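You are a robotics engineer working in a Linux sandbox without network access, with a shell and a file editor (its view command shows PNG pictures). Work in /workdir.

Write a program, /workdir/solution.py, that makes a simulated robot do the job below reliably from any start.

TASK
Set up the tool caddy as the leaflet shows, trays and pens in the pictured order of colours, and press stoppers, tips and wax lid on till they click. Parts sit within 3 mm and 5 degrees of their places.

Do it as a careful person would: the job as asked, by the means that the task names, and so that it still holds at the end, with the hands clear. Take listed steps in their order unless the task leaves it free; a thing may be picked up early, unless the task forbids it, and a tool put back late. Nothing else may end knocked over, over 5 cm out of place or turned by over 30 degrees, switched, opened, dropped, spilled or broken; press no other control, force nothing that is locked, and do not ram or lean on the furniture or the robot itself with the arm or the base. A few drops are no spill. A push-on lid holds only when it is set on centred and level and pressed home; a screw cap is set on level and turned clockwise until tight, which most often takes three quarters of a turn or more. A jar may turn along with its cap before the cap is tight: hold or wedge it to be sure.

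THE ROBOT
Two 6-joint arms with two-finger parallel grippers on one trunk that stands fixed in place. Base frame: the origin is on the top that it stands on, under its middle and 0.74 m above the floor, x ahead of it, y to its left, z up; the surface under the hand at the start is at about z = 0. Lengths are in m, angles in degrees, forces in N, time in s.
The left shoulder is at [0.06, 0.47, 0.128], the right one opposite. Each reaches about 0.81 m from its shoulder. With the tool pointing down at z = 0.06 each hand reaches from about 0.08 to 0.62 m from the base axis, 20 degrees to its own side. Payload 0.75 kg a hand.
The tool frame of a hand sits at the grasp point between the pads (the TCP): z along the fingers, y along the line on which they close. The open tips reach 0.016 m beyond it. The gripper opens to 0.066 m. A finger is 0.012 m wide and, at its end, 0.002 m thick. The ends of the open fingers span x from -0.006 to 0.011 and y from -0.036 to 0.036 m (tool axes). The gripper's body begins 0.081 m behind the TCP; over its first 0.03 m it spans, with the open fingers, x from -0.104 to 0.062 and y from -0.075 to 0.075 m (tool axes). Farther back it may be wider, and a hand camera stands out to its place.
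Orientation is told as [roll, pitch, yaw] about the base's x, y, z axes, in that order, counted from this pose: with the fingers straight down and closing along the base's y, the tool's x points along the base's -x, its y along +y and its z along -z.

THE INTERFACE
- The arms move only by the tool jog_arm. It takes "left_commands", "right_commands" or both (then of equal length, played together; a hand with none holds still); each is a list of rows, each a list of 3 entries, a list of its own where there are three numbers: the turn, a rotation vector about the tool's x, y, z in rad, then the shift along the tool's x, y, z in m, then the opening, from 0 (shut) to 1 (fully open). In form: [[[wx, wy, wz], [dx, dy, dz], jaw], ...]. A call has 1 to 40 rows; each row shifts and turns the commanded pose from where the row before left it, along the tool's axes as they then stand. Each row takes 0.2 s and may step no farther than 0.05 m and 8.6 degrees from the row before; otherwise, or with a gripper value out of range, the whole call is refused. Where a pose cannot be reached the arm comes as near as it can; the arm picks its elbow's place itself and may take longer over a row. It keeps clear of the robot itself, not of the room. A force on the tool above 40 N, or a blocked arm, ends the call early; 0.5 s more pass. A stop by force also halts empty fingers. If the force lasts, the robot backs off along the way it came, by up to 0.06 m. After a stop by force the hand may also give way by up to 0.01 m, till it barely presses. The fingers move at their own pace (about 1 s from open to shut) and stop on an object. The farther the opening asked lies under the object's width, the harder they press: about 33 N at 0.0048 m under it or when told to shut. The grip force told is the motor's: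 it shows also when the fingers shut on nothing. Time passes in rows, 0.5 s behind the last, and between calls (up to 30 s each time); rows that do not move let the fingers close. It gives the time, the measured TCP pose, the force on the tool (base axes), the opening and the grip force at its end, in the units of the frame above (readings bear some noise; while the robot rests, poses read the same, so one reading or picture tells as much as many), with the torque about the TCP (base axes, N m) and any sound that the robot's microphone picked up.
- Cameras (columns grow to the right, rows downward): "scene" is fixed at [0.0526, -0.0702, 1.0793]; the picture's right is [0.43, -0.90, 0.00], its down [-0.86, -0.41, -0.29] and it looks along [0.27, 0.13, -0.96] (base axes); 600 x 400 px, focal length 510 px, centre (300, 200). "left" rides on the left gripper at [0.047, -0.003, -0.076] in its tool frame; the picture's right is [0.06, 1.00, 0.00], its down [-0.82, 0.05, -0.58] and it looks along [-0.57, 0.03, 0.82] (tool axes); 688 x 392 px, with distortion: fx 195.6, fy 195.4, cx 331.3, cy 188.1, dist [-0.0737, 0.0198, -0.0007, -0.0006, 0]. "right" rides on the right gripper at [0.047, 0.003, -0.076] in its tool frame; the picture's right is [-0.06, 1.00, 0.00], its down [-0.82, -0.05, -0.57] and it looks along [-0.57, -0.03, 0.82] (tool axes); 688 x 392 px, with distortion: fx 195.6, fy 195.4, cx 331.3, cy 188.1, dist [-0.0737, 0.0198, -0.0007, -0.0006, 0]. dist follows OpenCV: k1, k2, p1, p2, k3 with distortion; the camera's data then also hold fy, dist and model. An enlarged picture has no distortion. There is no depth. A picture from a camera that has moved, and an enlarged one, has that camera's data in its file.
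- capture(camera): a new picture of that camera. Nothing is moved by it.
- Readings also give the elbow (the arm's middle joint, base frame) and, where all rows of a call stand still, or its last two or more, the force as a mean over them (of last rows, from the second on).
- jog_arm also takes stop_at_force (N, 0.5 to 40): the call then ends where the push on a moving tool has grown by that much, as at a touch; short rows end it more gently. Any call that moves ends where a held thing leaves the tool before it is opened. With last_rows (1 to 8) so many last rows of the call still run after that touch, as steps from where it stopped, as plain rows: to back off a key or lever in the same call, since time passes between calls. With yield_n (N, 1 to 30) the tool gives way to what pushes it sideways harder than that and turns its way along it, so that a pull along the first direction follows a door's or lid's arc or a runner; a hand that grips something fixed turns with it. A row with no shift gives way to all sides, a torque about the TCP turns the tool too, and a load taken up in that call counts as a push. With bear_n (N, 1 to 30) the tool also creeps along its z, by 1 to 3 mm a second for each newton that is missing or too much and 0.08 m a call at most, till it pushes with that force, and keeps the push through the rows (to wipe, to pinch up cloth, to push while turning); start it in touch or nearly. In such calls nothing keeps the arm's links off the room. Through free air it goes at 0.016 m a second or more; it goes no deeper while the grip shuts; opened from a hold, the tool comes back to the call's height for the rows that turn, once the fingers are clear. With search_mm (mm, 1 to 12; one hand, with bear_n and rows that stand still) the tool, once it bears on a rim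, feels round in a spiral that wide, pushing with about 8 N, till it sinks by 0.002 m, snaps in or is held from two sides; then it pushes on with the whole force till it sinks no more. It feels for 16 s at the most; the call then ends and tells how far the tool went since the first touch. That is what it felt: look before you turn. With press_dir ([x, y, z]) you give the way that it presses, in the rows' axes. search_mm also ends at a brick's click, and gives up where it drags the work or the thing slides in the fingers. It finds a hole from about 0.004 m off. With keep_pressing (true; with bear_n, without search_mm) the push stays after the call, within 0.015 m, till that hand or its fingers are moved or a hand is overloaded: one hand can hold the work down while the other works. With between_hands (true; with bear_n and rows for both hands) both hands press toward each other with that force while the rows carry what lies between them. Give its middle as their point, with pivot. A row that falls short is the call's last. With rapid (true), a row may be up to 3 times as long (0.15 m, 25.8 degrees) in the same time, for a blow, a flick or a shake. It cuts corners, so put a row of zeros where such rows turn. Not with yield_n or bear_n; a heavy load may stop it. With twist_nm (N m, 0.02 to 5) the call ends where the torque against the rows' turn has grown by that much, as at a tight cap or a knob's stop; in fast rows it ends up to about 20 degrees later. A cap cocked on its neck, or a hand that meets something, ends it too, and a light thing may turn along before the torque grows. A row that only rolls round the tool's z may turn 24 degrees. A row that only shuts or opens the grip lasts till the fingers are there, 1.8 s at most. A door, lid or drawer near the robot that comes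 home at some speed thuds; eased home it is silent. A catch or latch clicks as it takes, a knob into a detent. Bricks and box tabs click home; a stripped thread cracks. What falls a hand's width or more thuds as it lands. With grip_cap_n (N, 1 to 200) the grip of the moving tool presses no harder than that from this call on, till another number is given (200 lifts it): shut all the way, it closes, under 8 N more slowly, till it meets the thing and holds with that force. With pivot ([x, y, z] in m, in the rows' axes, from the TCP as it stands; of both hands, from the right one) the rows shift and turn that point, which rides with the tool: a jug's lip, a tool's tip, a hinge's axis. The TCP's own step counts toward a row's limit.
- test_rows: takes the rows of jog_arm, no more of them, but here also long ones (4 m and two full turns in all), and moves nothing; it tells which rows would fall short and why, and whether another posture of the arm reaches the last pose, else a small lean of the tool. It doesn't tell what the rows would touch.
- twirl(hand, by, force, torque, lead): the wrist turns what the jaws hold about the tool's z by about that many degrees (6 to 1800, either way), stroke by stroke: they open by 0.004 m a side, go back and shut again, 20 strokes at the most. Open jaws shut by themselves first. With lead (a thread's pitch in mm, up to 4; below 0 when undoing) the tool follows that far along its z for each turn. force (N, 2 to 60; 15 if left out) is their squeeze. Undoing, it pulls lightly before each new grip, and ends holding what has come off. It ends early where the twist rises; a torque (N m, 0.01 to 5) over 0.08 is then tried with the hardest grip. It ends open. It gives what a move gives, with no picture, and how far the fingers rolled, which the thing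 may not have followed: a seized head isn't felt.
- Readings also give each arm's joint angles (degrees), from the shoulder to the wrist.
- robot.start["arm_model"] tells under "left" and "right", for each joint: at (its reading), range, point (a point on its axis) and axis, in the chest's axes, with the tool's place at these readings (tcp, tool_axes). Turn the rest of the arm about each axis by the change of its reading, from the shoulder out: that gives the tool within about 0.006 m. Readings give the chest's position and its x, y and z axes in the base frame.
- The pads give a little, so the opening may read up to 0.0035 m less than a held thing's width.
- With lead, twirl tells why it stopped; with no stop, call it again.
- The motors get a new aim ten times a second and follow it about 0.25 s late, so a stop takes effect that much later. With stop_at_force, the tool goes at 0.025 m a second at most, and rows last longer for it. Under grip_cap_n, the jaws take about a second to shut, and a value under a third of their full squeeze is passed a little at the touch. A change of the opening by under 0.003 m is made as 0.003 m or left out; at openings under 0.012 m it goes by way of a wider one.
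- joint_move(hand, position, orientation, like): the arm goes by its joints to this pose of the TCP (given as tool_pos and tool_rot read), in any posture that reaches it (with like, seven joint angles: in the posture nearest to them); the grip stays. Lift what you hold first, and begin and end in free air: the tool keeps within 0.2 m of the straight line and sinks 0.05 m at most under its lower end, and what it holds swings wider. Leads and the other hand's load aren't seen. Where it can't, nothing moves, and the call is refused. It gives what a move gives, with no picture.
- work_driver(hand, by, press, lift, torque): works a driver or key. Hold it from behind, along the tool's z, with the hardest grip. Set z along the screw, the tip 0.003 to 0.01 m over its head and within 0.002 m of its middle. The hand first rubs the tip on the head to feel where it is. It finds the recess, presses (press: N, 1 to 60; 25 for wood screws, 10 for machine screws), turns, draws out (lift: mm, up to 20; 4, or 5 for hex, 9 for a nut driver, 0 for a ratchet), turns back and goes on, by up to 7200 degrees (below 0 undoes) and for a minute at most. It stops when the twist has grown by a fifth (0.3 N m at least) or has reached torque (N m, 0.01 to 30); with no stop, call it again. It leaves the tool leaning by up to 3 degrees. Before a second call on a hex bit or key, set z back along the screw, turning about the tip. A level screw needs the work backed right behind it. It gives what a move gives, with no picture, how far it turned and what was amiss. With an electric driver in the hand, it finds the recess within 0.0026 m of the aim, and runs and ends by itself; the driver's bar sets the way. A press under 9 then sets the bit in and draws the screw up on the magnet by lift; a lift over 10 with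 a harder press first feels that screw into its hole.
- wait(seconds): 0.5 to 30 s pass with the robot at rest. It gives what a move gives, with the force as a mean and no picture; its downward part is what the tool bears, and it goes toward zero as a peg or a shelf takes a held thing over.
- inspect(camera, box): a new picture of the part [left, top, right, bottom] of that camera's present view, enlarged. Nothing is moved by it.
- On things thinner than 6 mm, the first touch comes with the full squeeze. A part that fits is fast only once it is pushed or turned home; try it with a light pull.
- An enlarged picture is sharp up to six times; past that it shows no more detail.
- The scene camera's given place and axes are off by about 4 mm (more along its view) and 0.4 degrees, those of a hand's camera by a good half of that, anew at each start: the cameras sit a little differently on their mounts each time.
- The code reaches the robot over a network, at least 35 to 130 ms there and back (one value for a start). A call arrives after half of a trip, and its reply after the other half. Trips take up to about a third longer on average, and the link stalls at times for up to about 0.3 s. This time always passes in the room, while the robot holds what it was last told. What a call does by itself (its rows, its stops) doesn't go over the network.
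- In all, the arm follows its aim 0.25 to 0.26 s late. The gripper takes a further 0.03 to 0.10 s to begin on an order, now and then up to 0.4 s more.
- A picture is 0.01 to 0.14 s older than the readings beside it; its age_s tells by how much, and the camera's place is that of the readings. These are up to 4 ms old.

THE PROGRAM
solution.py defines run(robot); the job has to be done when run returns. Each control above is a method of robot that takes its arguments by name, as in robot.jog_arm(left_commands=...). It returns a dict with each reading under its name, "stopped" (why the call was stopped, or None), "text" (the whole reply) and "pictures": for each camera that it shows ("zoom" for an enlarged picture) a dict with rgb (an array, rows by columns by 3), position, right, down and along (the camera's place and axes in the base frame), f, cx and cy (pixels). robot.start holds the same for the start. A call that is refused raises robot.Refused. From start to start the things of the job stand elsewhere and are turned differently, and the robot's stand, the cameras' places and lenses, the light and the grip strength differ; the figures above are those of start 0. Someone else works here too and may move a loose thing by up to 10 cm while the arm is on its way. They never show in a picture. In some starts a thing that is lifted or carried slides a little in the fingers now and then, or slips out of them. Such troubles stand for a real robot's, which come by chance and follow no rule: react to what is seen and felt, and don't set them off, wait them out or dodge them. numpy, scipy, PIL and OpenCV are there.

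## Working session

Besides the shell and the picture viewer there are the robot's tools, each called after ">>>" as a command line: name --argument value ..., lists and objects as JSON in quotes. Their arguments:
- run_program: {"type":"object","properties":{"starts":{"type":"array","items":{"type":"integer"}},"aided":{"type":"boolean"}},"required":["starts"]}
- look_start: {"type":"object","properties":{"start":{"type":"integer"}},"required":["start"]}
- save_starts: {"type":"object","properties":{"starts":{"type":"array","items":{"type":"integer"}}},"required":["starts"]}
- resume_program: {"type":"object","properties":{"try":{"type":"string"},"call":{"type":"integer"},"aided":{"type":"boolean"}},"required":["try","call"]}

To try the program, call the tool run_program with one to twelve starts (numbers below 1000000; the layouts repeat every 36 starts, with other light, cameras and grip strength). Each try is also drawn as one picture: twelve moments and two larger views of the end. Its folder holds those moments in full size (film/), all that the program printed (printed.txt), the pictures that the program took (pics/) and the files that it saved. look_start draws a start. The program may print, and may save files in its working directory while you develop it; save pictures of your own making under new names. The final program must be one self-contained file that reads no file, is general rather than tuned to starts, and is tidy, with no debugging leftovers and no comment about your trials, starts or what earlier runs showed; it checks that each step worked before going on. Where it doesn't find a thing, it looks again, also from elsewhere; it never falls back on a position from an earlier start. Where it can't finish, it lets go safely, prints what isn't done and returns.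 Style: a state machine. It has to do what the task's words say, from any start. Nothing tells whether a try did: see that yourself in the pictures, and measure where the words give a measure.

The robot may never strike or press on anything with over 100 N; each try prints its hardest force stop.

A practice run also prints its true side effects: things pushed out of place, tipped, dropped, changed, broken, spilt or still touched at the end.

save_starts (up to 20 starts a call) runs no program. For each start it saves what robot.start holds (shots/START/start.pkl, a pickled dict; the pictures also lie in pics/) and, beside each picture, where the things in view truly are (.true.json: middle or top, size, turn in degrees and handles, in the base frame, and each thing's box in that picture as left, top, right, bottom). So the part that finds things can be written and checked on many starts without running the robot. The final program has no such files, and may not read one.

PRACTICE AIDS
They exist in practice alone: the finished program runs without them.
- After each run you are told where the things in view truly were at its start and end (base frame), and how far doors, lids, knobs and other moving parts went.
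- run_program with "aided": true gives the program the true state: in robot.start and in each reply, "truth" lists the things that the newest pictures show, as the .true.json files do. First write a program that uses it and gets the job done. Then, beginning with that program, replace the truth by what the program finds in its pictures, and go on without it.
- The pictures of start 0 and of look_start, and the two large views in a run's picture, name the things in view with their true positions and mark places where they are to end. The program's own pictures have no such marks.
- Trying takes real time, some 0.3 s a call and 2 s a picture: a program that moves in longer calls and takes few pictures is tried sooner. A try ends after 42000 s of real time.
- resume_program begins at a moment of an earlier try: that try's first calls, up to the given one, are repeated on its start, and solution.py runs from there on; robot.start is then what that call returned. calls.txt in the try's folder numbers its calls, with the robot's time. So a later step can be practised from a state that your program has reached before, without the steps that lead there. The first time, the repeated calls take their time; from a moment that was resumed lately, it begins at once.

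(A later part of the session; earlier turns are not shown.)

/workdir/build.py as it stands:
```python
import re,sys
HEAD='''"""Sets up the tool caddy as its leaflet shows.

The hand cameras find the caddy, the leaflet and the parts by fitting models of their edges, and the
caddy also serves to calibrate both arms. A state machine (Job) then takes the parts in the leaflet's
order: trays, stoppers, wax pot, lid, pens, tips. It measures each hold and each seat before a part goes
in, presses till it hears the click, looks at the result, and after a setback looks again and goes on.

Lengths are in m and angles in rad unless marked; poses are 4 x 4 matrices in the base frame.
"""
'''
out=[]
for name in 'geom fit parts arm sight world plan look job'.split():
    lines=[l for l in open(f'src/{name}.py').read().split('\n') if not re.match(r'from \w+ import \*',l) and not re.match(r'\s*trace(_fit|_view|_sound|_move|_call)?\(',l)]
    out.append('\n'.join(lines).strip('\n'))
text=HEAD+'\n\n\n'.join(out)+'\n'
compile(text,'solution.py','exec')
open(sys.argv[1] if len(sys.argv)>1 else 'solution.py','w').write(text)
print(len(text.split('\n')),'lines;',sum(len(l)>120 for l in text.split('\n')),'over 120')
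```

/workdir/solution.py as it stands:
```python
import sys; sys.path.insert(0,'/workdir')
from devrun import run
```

>>> run_program --starts '[217,220,229,234,246,249]'

```text
start 217: the program ran to its end; ended at 1064 s after 674 calls; force stops 0; side effects: none; picture: runs/038_start217/film.png
truly, at the start (base frame, m): tool caddy middle [0.377, -0.056, 0.017], turned -99.0 degrees; spouted tray middle [0.231, 0.185, 0.009], turned -145.0 degrees; spouted tray middle [0.16, 0.319, 0.009], turned -149.0 degrees; spouted tray middle [0.38, 0.291, 0.009], turned 156.0 degrees; spouted tray middle [0.146, -0.025, 0.009], turned 82.0 degrees; resin pen middle [0.222, -0.356, 0.019], turned -52.0 degrees; resin pen middle [0.162, -0.28, 0.019], turned -52.0 degrees; resin pen middle [0.192, -0.319, 0.019], turned -52.0 degrees; wax pot middle [0.13, -0.106, 0.011], turned 152.0 degrees; spout stopper middle [0.446, 0.366, 0.005], turned -164.0 degrees; spout stopper middle [0.417, 0.209, 0.005], turned 31.0 degrees; spout stopper middle [0.31, 0.244, 0.005], turned 169.0 degrees; spout stopper middle [0.356, 0.144, 0.005], turned 145.0 degrees; placer tip middle [0.21, -0.108, 0.007], turned -48.0 degrees; placer tip middle [0.372, -0.427, 0.007], turned -1.0 degrees; placer tip middle [0.349, -0.294, 0.007], turned -134.0 degrees
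truly, at the end (base frame, m): tool caddy middle [0.377, -0.056, 0.017], turned -99.0 degrees; spouted tray middle [0.367, 0.043, 0.021], turned -99.0 degrees; spouted tray middle [0.357, -0.02, 0.021], turned -99.0 degrees; spouted tray middle [0.347, -0.083, 0.021], turned -99.0 degrees; spouted tray middle [0.337, -0.146, 0.021], turned -99.0 degrees; resin pen middle [0.45, 0.03, 0.068], turned 103.0 degrees; resin pen middle [0.44, -0.03, 0.068], turned 90.0 degrees; resin pen middle [0.431, -0.088, 0.068], turned 103.0 degrees; wax pot middle [0.419, -0.159, 0.023], turned 30.0 degrees; spout stopper middle [0.373, -0.152, 0.029], turned 81.0 degrees; spout stopper middle [0.393, -0.025, 0.029], turned -99.0 degrees; spout stopper middle [0.384, -0.089, 0.029], turned 81.0 degrees; spout stopper middle [0.404, 0.037, 0.029], turned 81.0 degrees; placer tip middle [0.431, -0.088, 0.129], turned -100.0 degrees; placer tip middle [0.45, 0.03, 0.129], turned -100.0 degrees; placer tip middle [0.44, -0.03, 0.129], turned -100.0 degrees
green tray: injected slip
white tray: injected slip
stopper of the white tray: injected slip
stopper of the blue tray: injected slip
teal pen: injected slip
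The caddy is set up.

start 220: the program ran to its end; ended at 1330 s after 847 calls; force stops 0; side effects: none; picture: runs/038_start220/film.png
truly, at the start (base frame, m): tool caddy middle [0.314, -0.059, 0.017], turned -90.0 degrees; spouted tray middle [0.4, 0.244, 0.009], turned 52.0 degrees; spouted tray middle [0.283, 0.277, 0.009], turned 132.0 degrees; spouted tray middle [0.406, 0.356, 0.009], turned -162.0 degrees; spouted tray middle [0.158, 0.17, 0.009], turned -85.0 degrees; resin pen middle [0.417, -0.404, 0.019], turned -63.0 degrees; resin pen middle [0.373, -0.317, 0.019], turned -63.0 degrees; resin pen middle [0.396, -0.361, 0.019], turned -63.0 degrees; wax pot middle [0.443, -0.185, 0.011], turned -20.0 degrees; spout stopper middle [0.336, 0.41, 0.005], turned -13.0 degrees; spout stopper middle [0.219, 0.422, 0.005], turned -119.0 degrees; spout stopper middle [0.408, 0.148, 0.005], turned -10.0 degrees; spout stopper middle [0.548, 0.33, 0.005], turned 37.0 degrees; placer tip middle [0.177, -0.198, 0.007], turned 97.0 degrees; placer tip middle [0.229, -0.331, 0.007], turned -93.0 degrees; placer tip middle [0.266, -0.292, 0.007], turned 77.0 degrees
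truly, at the end (base frame, m): tool caddy middle [0.314, -0.059, 0.017], turned -90.0 degrees; spouted tray middle [0.289, 0.037, 0.021], turned -90.0 degrees; spouted tray middle [0.289, -0.026, 0.021], turned -90.0 degrees; spouted tray middle [0.288, -0.091, 0.021], turned -90.0 degrees; spouted tray middle [0.288, -0.155, 0.021], turned -90.0 degrees; resin pen middle [0.373, 0.037, 0.068], turned -163.0 degrees; resin pen middle [0.372, -0.023, 0.068], turned -146.0 degrees; resin pen middle [0.372, -0.083, 0.068], turned 170.0 degrees; wax pot middle [0.372, -0.155, 0.023], turned -91.0 degrees; spout stopper middle [0.325, -0.155, 0.029], turned -90.0 degrees; spout stopper middle [0.326, -0.027, 0.029], turned 90.0 degrees; spout stopper middle [0.325, -0.091, 0.029], turned -90.0 degrees; spout stopper middle [0.326, 0.037, 0.029], turned 89.0 degrees; placer tip middle [0.372, -0.023, 0.129], turned -90.0 degrees; placer tip middle [0.373, 0.037, 0.129], turned -90.0 degrees; placer tip middle [0.373, -0.083, 0.129], turned -91.0 degrees
white tray: injected slip
pink tray: injected slip
blue tray: injected slip
blue tray: it was not where it was thought to be
stopper of the pink tray: injected slip
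stopper of the blue tray: it has moved
purple pen: injected slip
tip of the purple pen: injected slip
tip of the orange pen: injected slip
The caddy is set up.

start 229: the program ran to its end; ended at 1172 s after 748 calls; force stops 0; side effects: none; picture: runs/038_start229/film.png
truly, at the start (base frame, m): tool caddy middle [0.331, -0.042, 0.017], turned -91.0 degrees; spouted tray middle [0.389, 0.214, 0.009], turned 26.0 degrees; spouted tray middle [0.463, 0.094, 0.009], turned 178.0 degrees; spouted tray middle [0.569, 0.307, 0.009], turned 110.0 degrees; spouted tray middle [0.121, 0.289, 0.009], turned 162.0 degrees; resin pen middle [0.24, -0.375, 0.019], turned -114.0 degrees; resin pen middle [0.279, -0.285, 0.019], turned -114.0 degrees; resin pen middle [0.259, -0.331, 0.019], turned -114.0 degrees; wax pot middle [0.208, -0.186, 0.011], turned -104.0 degrees; spout stopper middle [0.324, 0.149, 0.005], turned -1.0 degrees; spout stopper middle [0.265, 0.172, 0.005], turned -50.0 degrees; spout stopper middle [0.332, 0.312, 0.005], turned 78.0 degrees; spout stopper middle [0.267, 0.298, 0.005], turned -127.0 degrees; placer tip middle [0.32, -0.223, 0.007], turned -155.0 degrees; placer tip middle [0.475, -0.319, 0.007], turned 47.0 degrees; placer tip middle [0.381, -0.29, 0.007], turned -176.0 degrees
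truly, at the end (base frame, m): tool caddy middle [0.331, -0.042, 0.017], turned -91.0 degrees; spouted tray middle [0.306, 0.055, 0.021], turned -91.0 degrees; spouted tray middle [0.306, -0.009, 0.021], turned -91.0 degrees; spouted tray middle [0.305, -0.074, 0.021], turned -91.0 degrees; spouted tray middle [0.303, -0.138, 0.021], turned -91.0 degrees; resin pen middle [0.391, 0.053, 0.068], turned 145.0 degrees; resin pen middle [0.39, -0.007, 0.068], turned -99.0 degrees; resin pen middle [0.389, -0.067, 0.068], turned 97.0 degrees; wax pot middle [0.388, -0.139, 0.023], turned -23.0 degrees; spout stopper middle [0.343, -0.01, 0.029], turned 89.0 degrees; spout stopper middle [0.342, -0.074, 0.029], turned 89.0 degrees; spout stopper middle [0.34, -0.138, 0.029], turned 89.0 degrees; spout stopper middle [0.343, 0.055, 0.029], turned 90.0 degrees; placer tip middle [0.389, -0.067, 0.129], turned 91.0 degrees; placer tip middle [0.391, -0.007, 0.129], turned -91.0 degrees; placer tip middle [0.391, 0.053, 0.129], turned -91.0 degrees
lid of the wax pot: injected slip
orange pen: injected slip
tip of the teal pen: the fingers didn't close on it
tip of the teal pen: injected slip
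The caddy is set up.

start 234: the program ran to its end; ended at 2017 s after 1225 calls; force stops 0; side effects: none; picture: runs/038_start234/film.png
truly, at the start (base frame, m): tool caddy middle [0.299, -0.049, 0.017], turned -9.0 degrees; spouted tray middle [0.189, 0.332, 0.009], turned 18.0 degrees; spouted tray middle [0.497, 0.376, 0.009], turned 131.0 degrees; spouted tray middle [0.282, 0.342, 0.009], turned -9.0 degrees; spouted tray middle [0.318, 0.158, 0.009], turned 13.0 degrees; resin pen middle [0.226, -0.383, 0.019], turned -89.0 degrees; resin pen middle [0.225, -0.285, 0.019], turned -89.0 degrees; resin pen middle [0.225, -0.335, 0.019], turned -89.0 degrees; wax pot middle [0.194, -0.208, 0.011], turned -84.0 degrees; spout stopper middle [0.467, 0.257, 0.005], turned 145.0 degrees; spout stopper middle [0.154, 0.118, 0.005], turned 80.0 degrees; spout stopper middle [0.499, 0.107, 0.005], turned -141.0 degrees; spout stopper middle [0.403, 0.157, 0.005], turned -87.0 degrees; placer tip middle [0.501, -0.113, 0.007], turned -68.0 degrees; placer tip middle [0.483, -0.157, 0.007], turned 128.0 degrees; placer tip middle [0.438, -0.255, 0.007], turned -9.0 degrees
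truly, at the end (base frame, m): tool caddy middle [0.299, -0.048, 0.017], turned -9.0 degrees; spouted tray middle [0.201, -0.06, 0.021], turned -9.0 degrees; spouted tray middle [0.264, -0.069, 0.021], turned -9.0 degrees; spouted tray middle [0.327, -0.079, 0.021], turned -9.0 degrees; spouted tray middle [0.39, -0.089, 0.021], turned -8.0 degrees; resin pen middle [0.213, 0.024, 0.068], turned -126.0 degrees; resin pen middle [0.272, 0.015, 0.068], turned 89.0 degrees; resin pen middle [0.331, 0.005, 0.068], turned 100.0 degrees; wax pot middle [0.402, -0.004, 0.023], turned 50.0 degrees; spout stopper middle [0.27, -0.033, 0.029], turned 171.0 degrees; spout stopper middle [0.396, -0.052, 0.029], turned -9.0 degrees; spout stopper middle [0.206, -0.023, 0.029], turned -8.0 degrees; spout stopper middle [0.333, -0.042, 0.029], turned -9.0 degrees; placer tip middle [0.213, 0.023, 0.129], turned 171.0 degrees; placer tip middle [0.332, 0.005, 0.13], turned 170.0 degrees; placer tip middle [0.341, -0.63, 0.007], turned -49.0 degrees
white tray: injected slip
white tray: it has moved
blue tray: injected slip
white tray: the fingers didn't close on it
white tray: it has moved
white tray: it was not where it was thought to be
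white tray: it was not where it was thought to be
white tray: it was not where it was thought to be
stopper of the pink tray: injected slip
stopper of the pink tray: it was not where it was thought to be
wax pot: injected slip
lid of the wax pot: no grasp takes it to its place
lid of the wax pot: no grasp takes it to its place
lid of the wax pot: no grasp takes it to its place
lid of the wax pot: no grasp takes it to its place
lid of the wax pot: no grasp takes it to its place
lid of the wax pot: no grasp takes it to its place
lid of the wax pot: no grasp takes it to its place
lid of the wax pot: no grasp takes it to its place
purple pen: injected slip
teal pen: injected slip
teal pen: the fingers didn't close on it
tip of the orange pen: it was not where it was thought to be
tip of the orange pen: it was not where it was thought to be
tip of the orange pen: it was not where it was thought to be
tip of the orange pen: no grasp takes it to its place
tip of the orange pen: no grasp takes it to its place
tip of the orange pen: no grasp takes it to its place
tip of the orange pen: no grasp takes it to its place
tip of the orange pen: no grasp takes it to its place
lid of the wax pot: injected slip
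tip of the orange pen: no grasp takes it to its place
tip of the orange pen: no grasp takes it to its place
tip of the orange pen: no grasp takes it to its place
tip of the orange pen: no grasp takes it to its place
Not done: tip of the orange pen

start 246: the program ran to its end; ended at 1504 s after 918 calls; force stops 0; side effects: none; picture: runs/038_start246/film.png
truly, at the start (base frame, m): tool caddy middle [0.374, -0.029, 0.017], turned 96.0 degrees; spouted tray middle [0.558, 0.321, 0.009], turned 24.0 degrees; spouted tray middle [0.29, 0.22, 0.009], turned 72.0 degrees; spouted tray middle [0.232, 0.329, 0.009], turned -86.0 degrees; spouted tray middle [0.155, 0.093, 0.009], turned 27.0 degrees; resin pen middle [0.277, -0.389, 0.019], turned -99.0 degrees; resin pen middle [0.293, -0.293, 0.019], turned -99.0 degrees; resin pen middle [0.285, -0.342, 0.019], turned -99.0 degrees; wax pot middle [0.192, -0.104, 0.011], turned -60.0 degrees; spout stopper middle [0.23, 0.061, 0.005], turned 134.0 degrees; spout stopper middle [0.401, 0.388, 0.005], turned -102.0 degrees; spout stopper middle [0.207, 0.216, 0.005], turned -43.0 degrees; spout stopper middle [0.277, 0.397, 0.005], turned -105.0 degrees; placer tip middle [0.236, 0.006, 0.007], turned -45.0 degrees; placer tip middle [0.119, -0.257, 0.007], turned 177.0 degrees; placer tip middle [0.575, -0.289, 0.007], turned -93.0 degrees
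truly, at the end (base frame, m): tool caddy middle [0.374, -0.029, 0.017], turned 96.0 degrees; spouted tray middle [0.41, -0.121, 0.021], turned 95.0 degrees; spouted tray middle [0.403, -0.059, 0.021], turned 96.0 degrees; spouted tray middle [0.397, 0.006, 0.021], turned 96.0 degrees; spouted tray middle [0.391, 0.069, 0.021], turned 96.0 degrees; resin pen middle [0.325, -0.13, 0.068], turned 102.0 degrees; resin pen middle [0.32, -0.07, 0.068], turned -106.0 degrees; resin pen middle [0.314, -0.01, 0.068], turned 54.0 degrees; wax pot middle [0.307, 0.062, 0.023], turned -33.0 degrees; spout stopper middle [0.373, -0.125, 0.029], turned 95.0 degrees; spout stopper middle [0.367, -0.062, 0.029], turned 96.0 degrees; spout stopper middle [0.361, 0.002, 0.029], turned -84.0 degrees; spout stopper middle [0.354, 0.065, 0.029], turned 96.0 degrees; placer tip middle [0.314, -0.01, 0.129], turned -85.0 degrees; placer tip middle [0.325, -0.13, 0.129], turned 96.0 degrees; placer tip middle [0.32, -0.07, 0.129], turned -85.0 degrees
green tray: injected slip
green tray: moving it doesn't bring it nearer to its place
green tray: moving it doesn't bring it nearer to its place
white tray: injected slip
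green tray: moving it doesn't bring it nearer to its place
stopper of the pink tray: injected slip
stopper of the blue tray: injected slip
wax pot: injected slip
lid of the wax pot: injected slip
teal pen: injected slip
tip of the purple pen: injected slip
The caddy is set up.

start 249: the program ran to its end; ended at 1148 s after 691 calls; force stops 0; side effects: none; picture: runs/038_start249/film.png
truly, at the start (base frame, m): tool caddy middle [0.33, -0.02, 0.017], turned -90.0 degrees; spouted tray middle [0.525, 0.274, 0.009], turned -17.0 degrees; spouted tray middle [0.399, 0.174, 0.009], turned -111.0 degrees; spouted tray middle [0.146, 0.206, 0.009], turned -32.0 degrees; spouted tray middle [0.249, 0.414, 0.009], turned -42.0 degrees; resin pen middle [0.216, -0.369, 0.019], turned -56.0 degrees; resin pen middle [0.16, -0.288, 0.019], turned -56.0 degrees; resin pen middle [0.188, -0.329, 0.019], turned -56.0 degrees; wax pot middle [0.162, 0.032, 0.011], turned -168.0 degrees; spout stopper middle [0.21, -0.003, 0.005], turned 7.0 degrees; spout stopper middle [0.448, -0.026, 0.005], turned -125.0 degrees; spout stopper middle [0.402, 0.375, 0.005], turned -115.0 degrees; spout stopper middle [0.338, 0.425, 0.005], turned 49.0 degrees; placer tip middle [0.404, -0.221, 0.007], turned 161.0 degrees; placer tip middle [0.3, -0.332, 0.007], turned 19.0 degrees; placer tip middle [0.422, -0.423, 0.007], turned 1.0 degrees
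truly, at the end (base frame, m): tool caddy middle [0.33, -0.02, 0.017], turned -90.0 degrees; spouted tray middle [0.305, 0.076, 0.021], turned -89.0 degrees; spouted tray middle [0.305, 0.012, 0.021], turned -90.0 degrees; spouted tray middle [0.305, -0.052, 0.021], turned -90.0 degrees; spouted tray middle [0.304, -0.115, 0.021], turned -90.0 degrees; resin pen middle [0.388, 0.076, 0.068], turned 120.0 degrees; resin pen middle [0.388, 0.016, 0.068], turned -161.0 degrees; resin pen middle [0.388, -0.044, 0.068], turned 39.0 degrees; wax pot middle [0.388, -0.116, 0.023], turned 160.0 degrees; spout stopper middle [0.342, 0.012, 0.029], turned 90.0 degrees; spout stopper middle [0.342, 0.077, 0.029], turned 90.0 degrees; spout stopper middle [0.342, -0.052, 0.029], turned 90.0 degrees; spout stopper middle [0.341, -0.115, 0.029], turned 91.0 degrees; placer tip middle [0.388, 0.016, 0.129], turned -90.0 degrees; placer tip middle [0.388, -0.044, 0.129], turned -91.0 degrees; placer tip middle [0.388, 0.076, 0.129], turned -89.0 degrees
purple pen: injected slip
purple pen: it has moved
The caddy is set up.
```

```bash
cd /workdir && grep -n "INJECTED\|SETBACK\|plan \(left\|right\)\|found" runs/038_start234/trace.txt | cut -c1-150 | sed 's/    //' | sed -n 1,120p
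```

```text
28:. found tray green 2.17 [187.9 336.4 8.5]
29:. found tray pink 2.18 [280.1 346.8 8.5]
30:. found tray blue 2.20 [318.7 163.6 8.4]
31:. found stopper yellow 2.21 [502.2 113.3 5.0]
32:. found stopper yellow 2.18 [469.5 262.9 5.0]
33:. found stopper yellow 2.12 [403.4 162.0 5.1]
34:. found stopper yellow 2.11 [155.0 121.5 5.0]
35:. found wax pot wax 2.12 [198.3 -205.4 10.5]
36:. found lid red 2.04 [328.6 -207.2 6.0]
37:. found pen purple 2.17 [231.1 -379.5 18.9]
38:. found pen orange 2.04 [229.3 -281.6 18.9]
39:. found pen teal 2.15 [230.2 -331.4 18.9]
40:. found tray white 2.19 [496.5 381.6 8.6]
41:. found tip white 2.16 [504.1 -106.8 7.0]
42:. found tip white 2.13 [443.8 -249.0 6.7]
43:. found tip white 2.10 [487.8 -151.7 6.9]
49:. plan left True 45.20 [0.0 -0.0 -1.0] [0.0 0.0 -1.0]
81:. plan left True 45.20 [0.1 -0.0 -1.0] [0.1 -0.0 -1.0]
109:. plan right False 2.20 [0.0 -0.0 -1.0] [-0.1 -0.0 -1.0]
124:. plan right True 45.20 [0.0 -0.0 -1.0] [0.0 -0.0 -1.0]
131:INJECTED drop of white tray at [ 355. -214.   45.] row 6 of 17
132:SETBACK white tray injected slip at send:145 < follow:165 < reach:171 < travel:176 < carry:171 call 156
143:. plan right True 21.10 [0.0 -0.0 -1.0] [-0.0 -0.0 -1.0]
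146:SETBACK white tray it has moved at take:108 < pick:130 call 167
153:. plan left True 45.20 [0.3 0.0 -1.0] [0.3 -0.0 -1.0]
187:. plan left True 45.20 [0.5 -0.0 -0.9] [0.5 0.0 -0.9]
194:INJECTED drop of blue tray at [317. 164.  33.] row 1 of 11
195:SETBACK blue tray injected slip at send:145 < follow:165 < reach:171 < travel:176 < carry:171 call 210
202:. plan left True 45.20 [-0.5 -0.0 -0.9] [-0.5 -0.0 -0.9]
235:. plan right True 21.10 [-0.0 -0.0 -1.0] [0.0 0.0 -1.0]
240:SETBACK white tray the fingers didn't close on it at take:117 < pick:130 call 250
251:. plan right False 21.10 [-0.6 0.0 -0.8] [0.8 -0.0 -0.6]
254:SETBACK white tray it has moved at take:108 < pick:130 call 261
271:SETBACK white tray it was not where it was thought to be at search:93 call 275
277:. found tray white 1.79 [366.9 -225.9 8.5]
278:SETBACK white tray it was not where it was thought to be at search:93 call 311
296:. found tray white 1.71 [342.3 -201.4 8.4]
297:SETBACK white tray it was not where it was thought to be at search:93 call 355
304:. plan left True 16.20 [-0.6 0.0 -0.8] [0.8 -0.0 -0.6]
340:. plan left True 16.20 [-0.7 -0.0 -0.7] [0.7 0.0 -0.7]
348:INJECTED drop of stopper of the pink tray at [340.  94.  95.] row 10 of 19
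349:SETBACK stopper of the pink tray injected slip at send:145 < follow:165 < reach:171 < travel:176 < carry:171 call 396
358:. found stopper yellow 2.10 [193.6 123.7 4.7]
359:SETBACK stopper of the pink tray it was not where it was thought to be at search:93 call 440
366:. plan left True 16.20 [-0.7 -0.0 -0.7] [0.7 -0.0 -0.7]
404:. plan left True 16.20 [-0.7 0.0 -0.7] [0.7 -0.0 -0.7]
441:. plan right True 34.00 [0.3 0.0 -1.0] [0.2 0.0 -1.0]
448:INJECTED drop of wax pot at [ 219. -170.   42.] row 4 of 26
449:SETBACK wax pot injected slip at send:145 < follow:165 < reach:171 < travel:176 < carry:171 call 514
459:. plan right True 34.00 [0.3 0.0 -1.0] [0.2 0.0 -1.0]
499:SETBACK lid of the wax pot no grasp takes it to its place at choose:220 < plan:97 call 561
506:SETBACK lid of the wax pot no grasp takes it to its place at choose:220 < plan:97 call 563
513:SETBACK lid of the wax pot no grasp takes it to its place at choose:220 < plan:97 call 565
520:SETBACK lid of the wax pot no grasp takes it to its place at choose:220 < plan:97 call 567
527:SETBACK lid of the wax pot no grasp takes it to its place at choose:220 < plan:97 call 569
534:SETBACK lid of the wax pot no grasp takes it to its place at choose:220 < plan:97 call 571
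541:SETBACK lid of the wax pot no grasp takes it to its place at choose:220 < plan:97 call 573
548:SETBACK lid of the wax pot no grasp takes it to its place at choose:220 < plan:97 call 575
555:. plan right False 13.80 [-0.0 0.0 -1.0] [-0.0 0.0 -1.0]
569:. plan right True 13.80 [-0.7 0.0 -0.7] [0.7 0.0 -0.7]
576:INJECTED drop of purple pen at [ 377. -239.  114.] row 8 of 20
577:SETBACK purple pen injected slip at send:145 < follow:165 < reach:171 < travel:176 < carry:171 call 602
587:. plan right False 13.80 [0.0 0.0 -1.0] [0.0 0.0 -1.0]
607:. plan right True 13.80 [-0.7 0.0 -0.7] [0.7 0.0 -0.7]
634:. plan right True 13.80 [-0.7 0.0 -0.7] [0.7 -0.0 -0.7]
664:. plan right True 13.80 [-0.7 -0.0 -0.7] [0.7 -0.0 -0.7]
671:INJECTED drop of teal pen at [ 286. -223.   62.] row 12 of 37
672:SETBACK teal pen injected slip at send:145 < follow:165 < reach:171 < travel:176 < carry:171 call 691
682:. plan right False 13.80 [0.4 0.0 -0.9] [0.4 0.0 -0.9]
698:SETBACK teal pen the fingers didn't close on it at take:117 < pick:130 call 716
710:. plan right True 13.80 [-0.7 0.0 -0.7] [0.7 -0.0 -0.7]
756:. plan right False 14.00 [-0.1 0.0 -1.0] [-0.1 0.0 -1.0]
789:. plan left False 14.00 [-0.7 0.0 -0.7] [0.7 0.0 -0.7]
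809:. plan left True 14.00 [0.0 0.0 -1.0] [0.0 -0.0 -1.0]
857:SETBACK tip of the orange pen it was not where it was thought to be at search:93 call 865
863:. found tip white 2.01 [367.4 -169.0 7.3]
864:SETBACK tip of the orange pen it was not where it was thought to be at search:93 call 901
881:. found tip white 2.08 [348.9 -625.8 6.8]
882:SETBACK tip of the orange pen it was not where it was thought to be at search:93 call 945
889:SETBACK tip of the orange pen no grasp takes it to its place at choose:220 < plan:97 call 947
896:SETBACK tip of the orange pen no grasp takes it to its place at choose:220 < plan:97 call 949
903:SETBACK tip of the orange pen no grasp takes it to its place at choose:220 < plan:97 call 951
910:SETBACK tip of the orange pen no grasp takes it to its place at choose:220 < plan:97 call 953
917:SETBACK tip of the orange pen no grasp takes it to its place at choose:220 < plan:97 call 955
924:. plan right True 14.00 [-0.6 -0.0 -0.8] [0.8 0.0 -0.6]
1016:. plan right True 21.10 [-0.1 -0.0 -1.0] [-0.1 0.0 -1.0]
1082:. plan left False 16.20 [-0.0 -0.0 -1.0] [0.0 -0.0 -1.0]
1102:. plan right True 16.20 [-0.8 0.0 -0.6] [0.6 0.0 -0.8]
1168:. plan right True 35.00 [0.3 -0.0 -1.0] [0.3 0.0 -1.0]
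1186:INJECTED drop of lid of the wax pot at [ 310. -184.   31.] row 1 of 20
1187:SETBACK lid of the wax pot injected slip at send:145 < follow:165 < reach:171 < travel:176 < carry:171 call 1184
1194:. plan right True 35.00 [0.3 0.0 -1.0] [0.3 0.0 -1.0]
1229:SETBACK tip of the orange pen no grasp takes it to its place at choose:220 < plan:97 call 1216
1236:SETBACK tip of the orange pen no grasp takes it to its place at choose:220 < plan:97 call 1218
1243:SETBACK tip of the orange pen no grasp takes it to its place at choose:220 < plan:97 call 1220
1250:SETBACK tip of the orange pen no grasp takes it to its place at choose:220 < plan:97 call 1222
```

View /workdir/runs/038_start234/film.png

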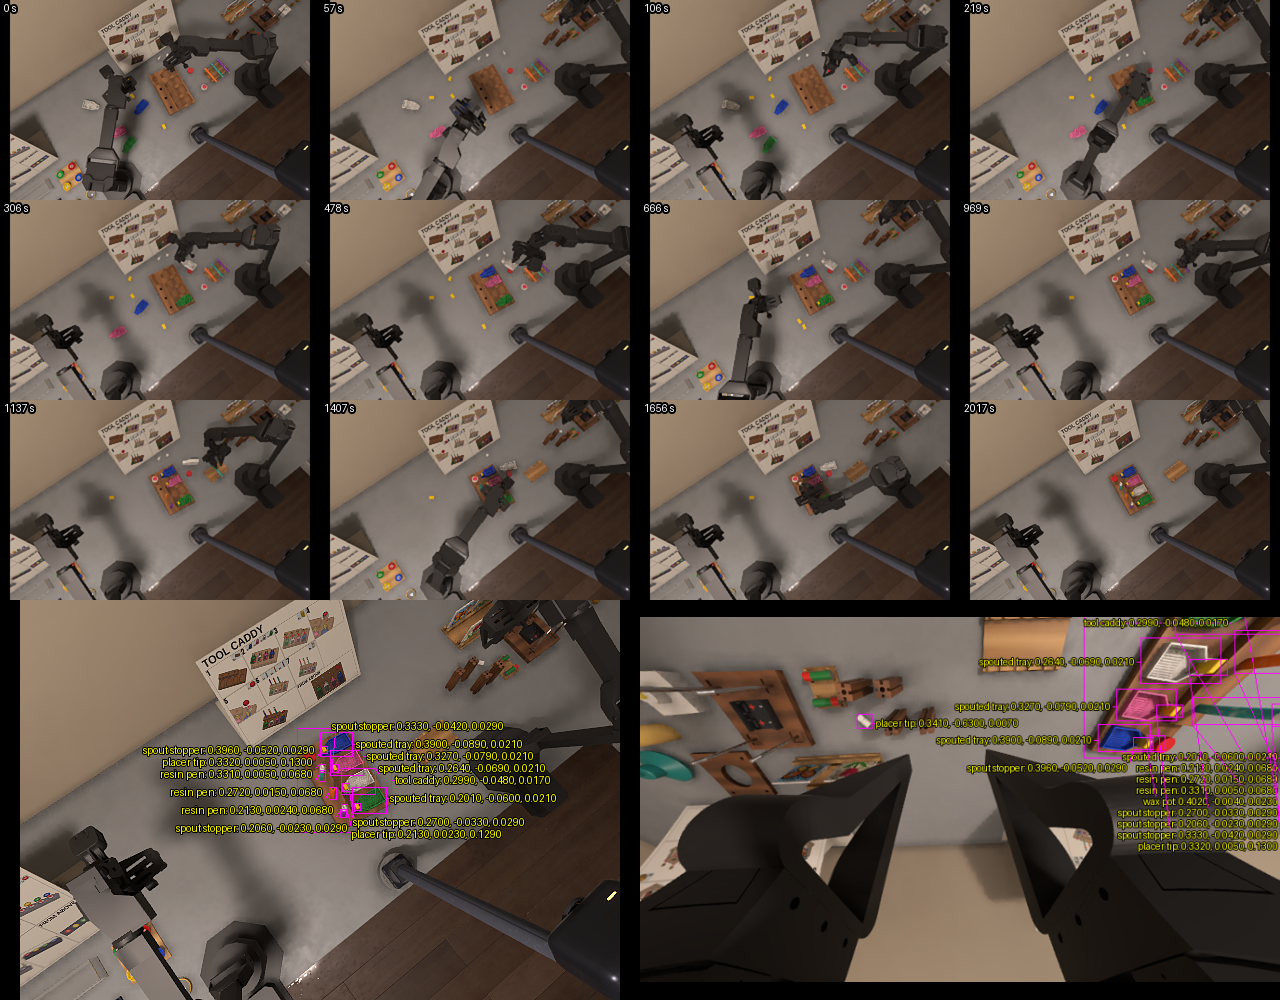

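```bash
cd /workdir && echo '{"halt":"sum(t.setbacks for t in job.world.things)+job.setbacks>7"}' > conf.json && python build.py && grep -n "trace\|open(\|import " solution.py | grep -v "traces\|Trace" | head -20
```

```text
2508 lines; 0 over 120
10:import itertools
11:import math
13:import cv2
14:import numpy as np
613:        return min(self.alike(T), key=lambda A: -np.trace(A[:3, :3].T @ other[:3, :3]))
672:    def open(self):
1744:        like = lambda g, arm, R: g.arm is arm and np.trace(R.T @ (T @ g.G)[:3, :3]) > 1 + 2 * math.cos(20 * RAD)
```

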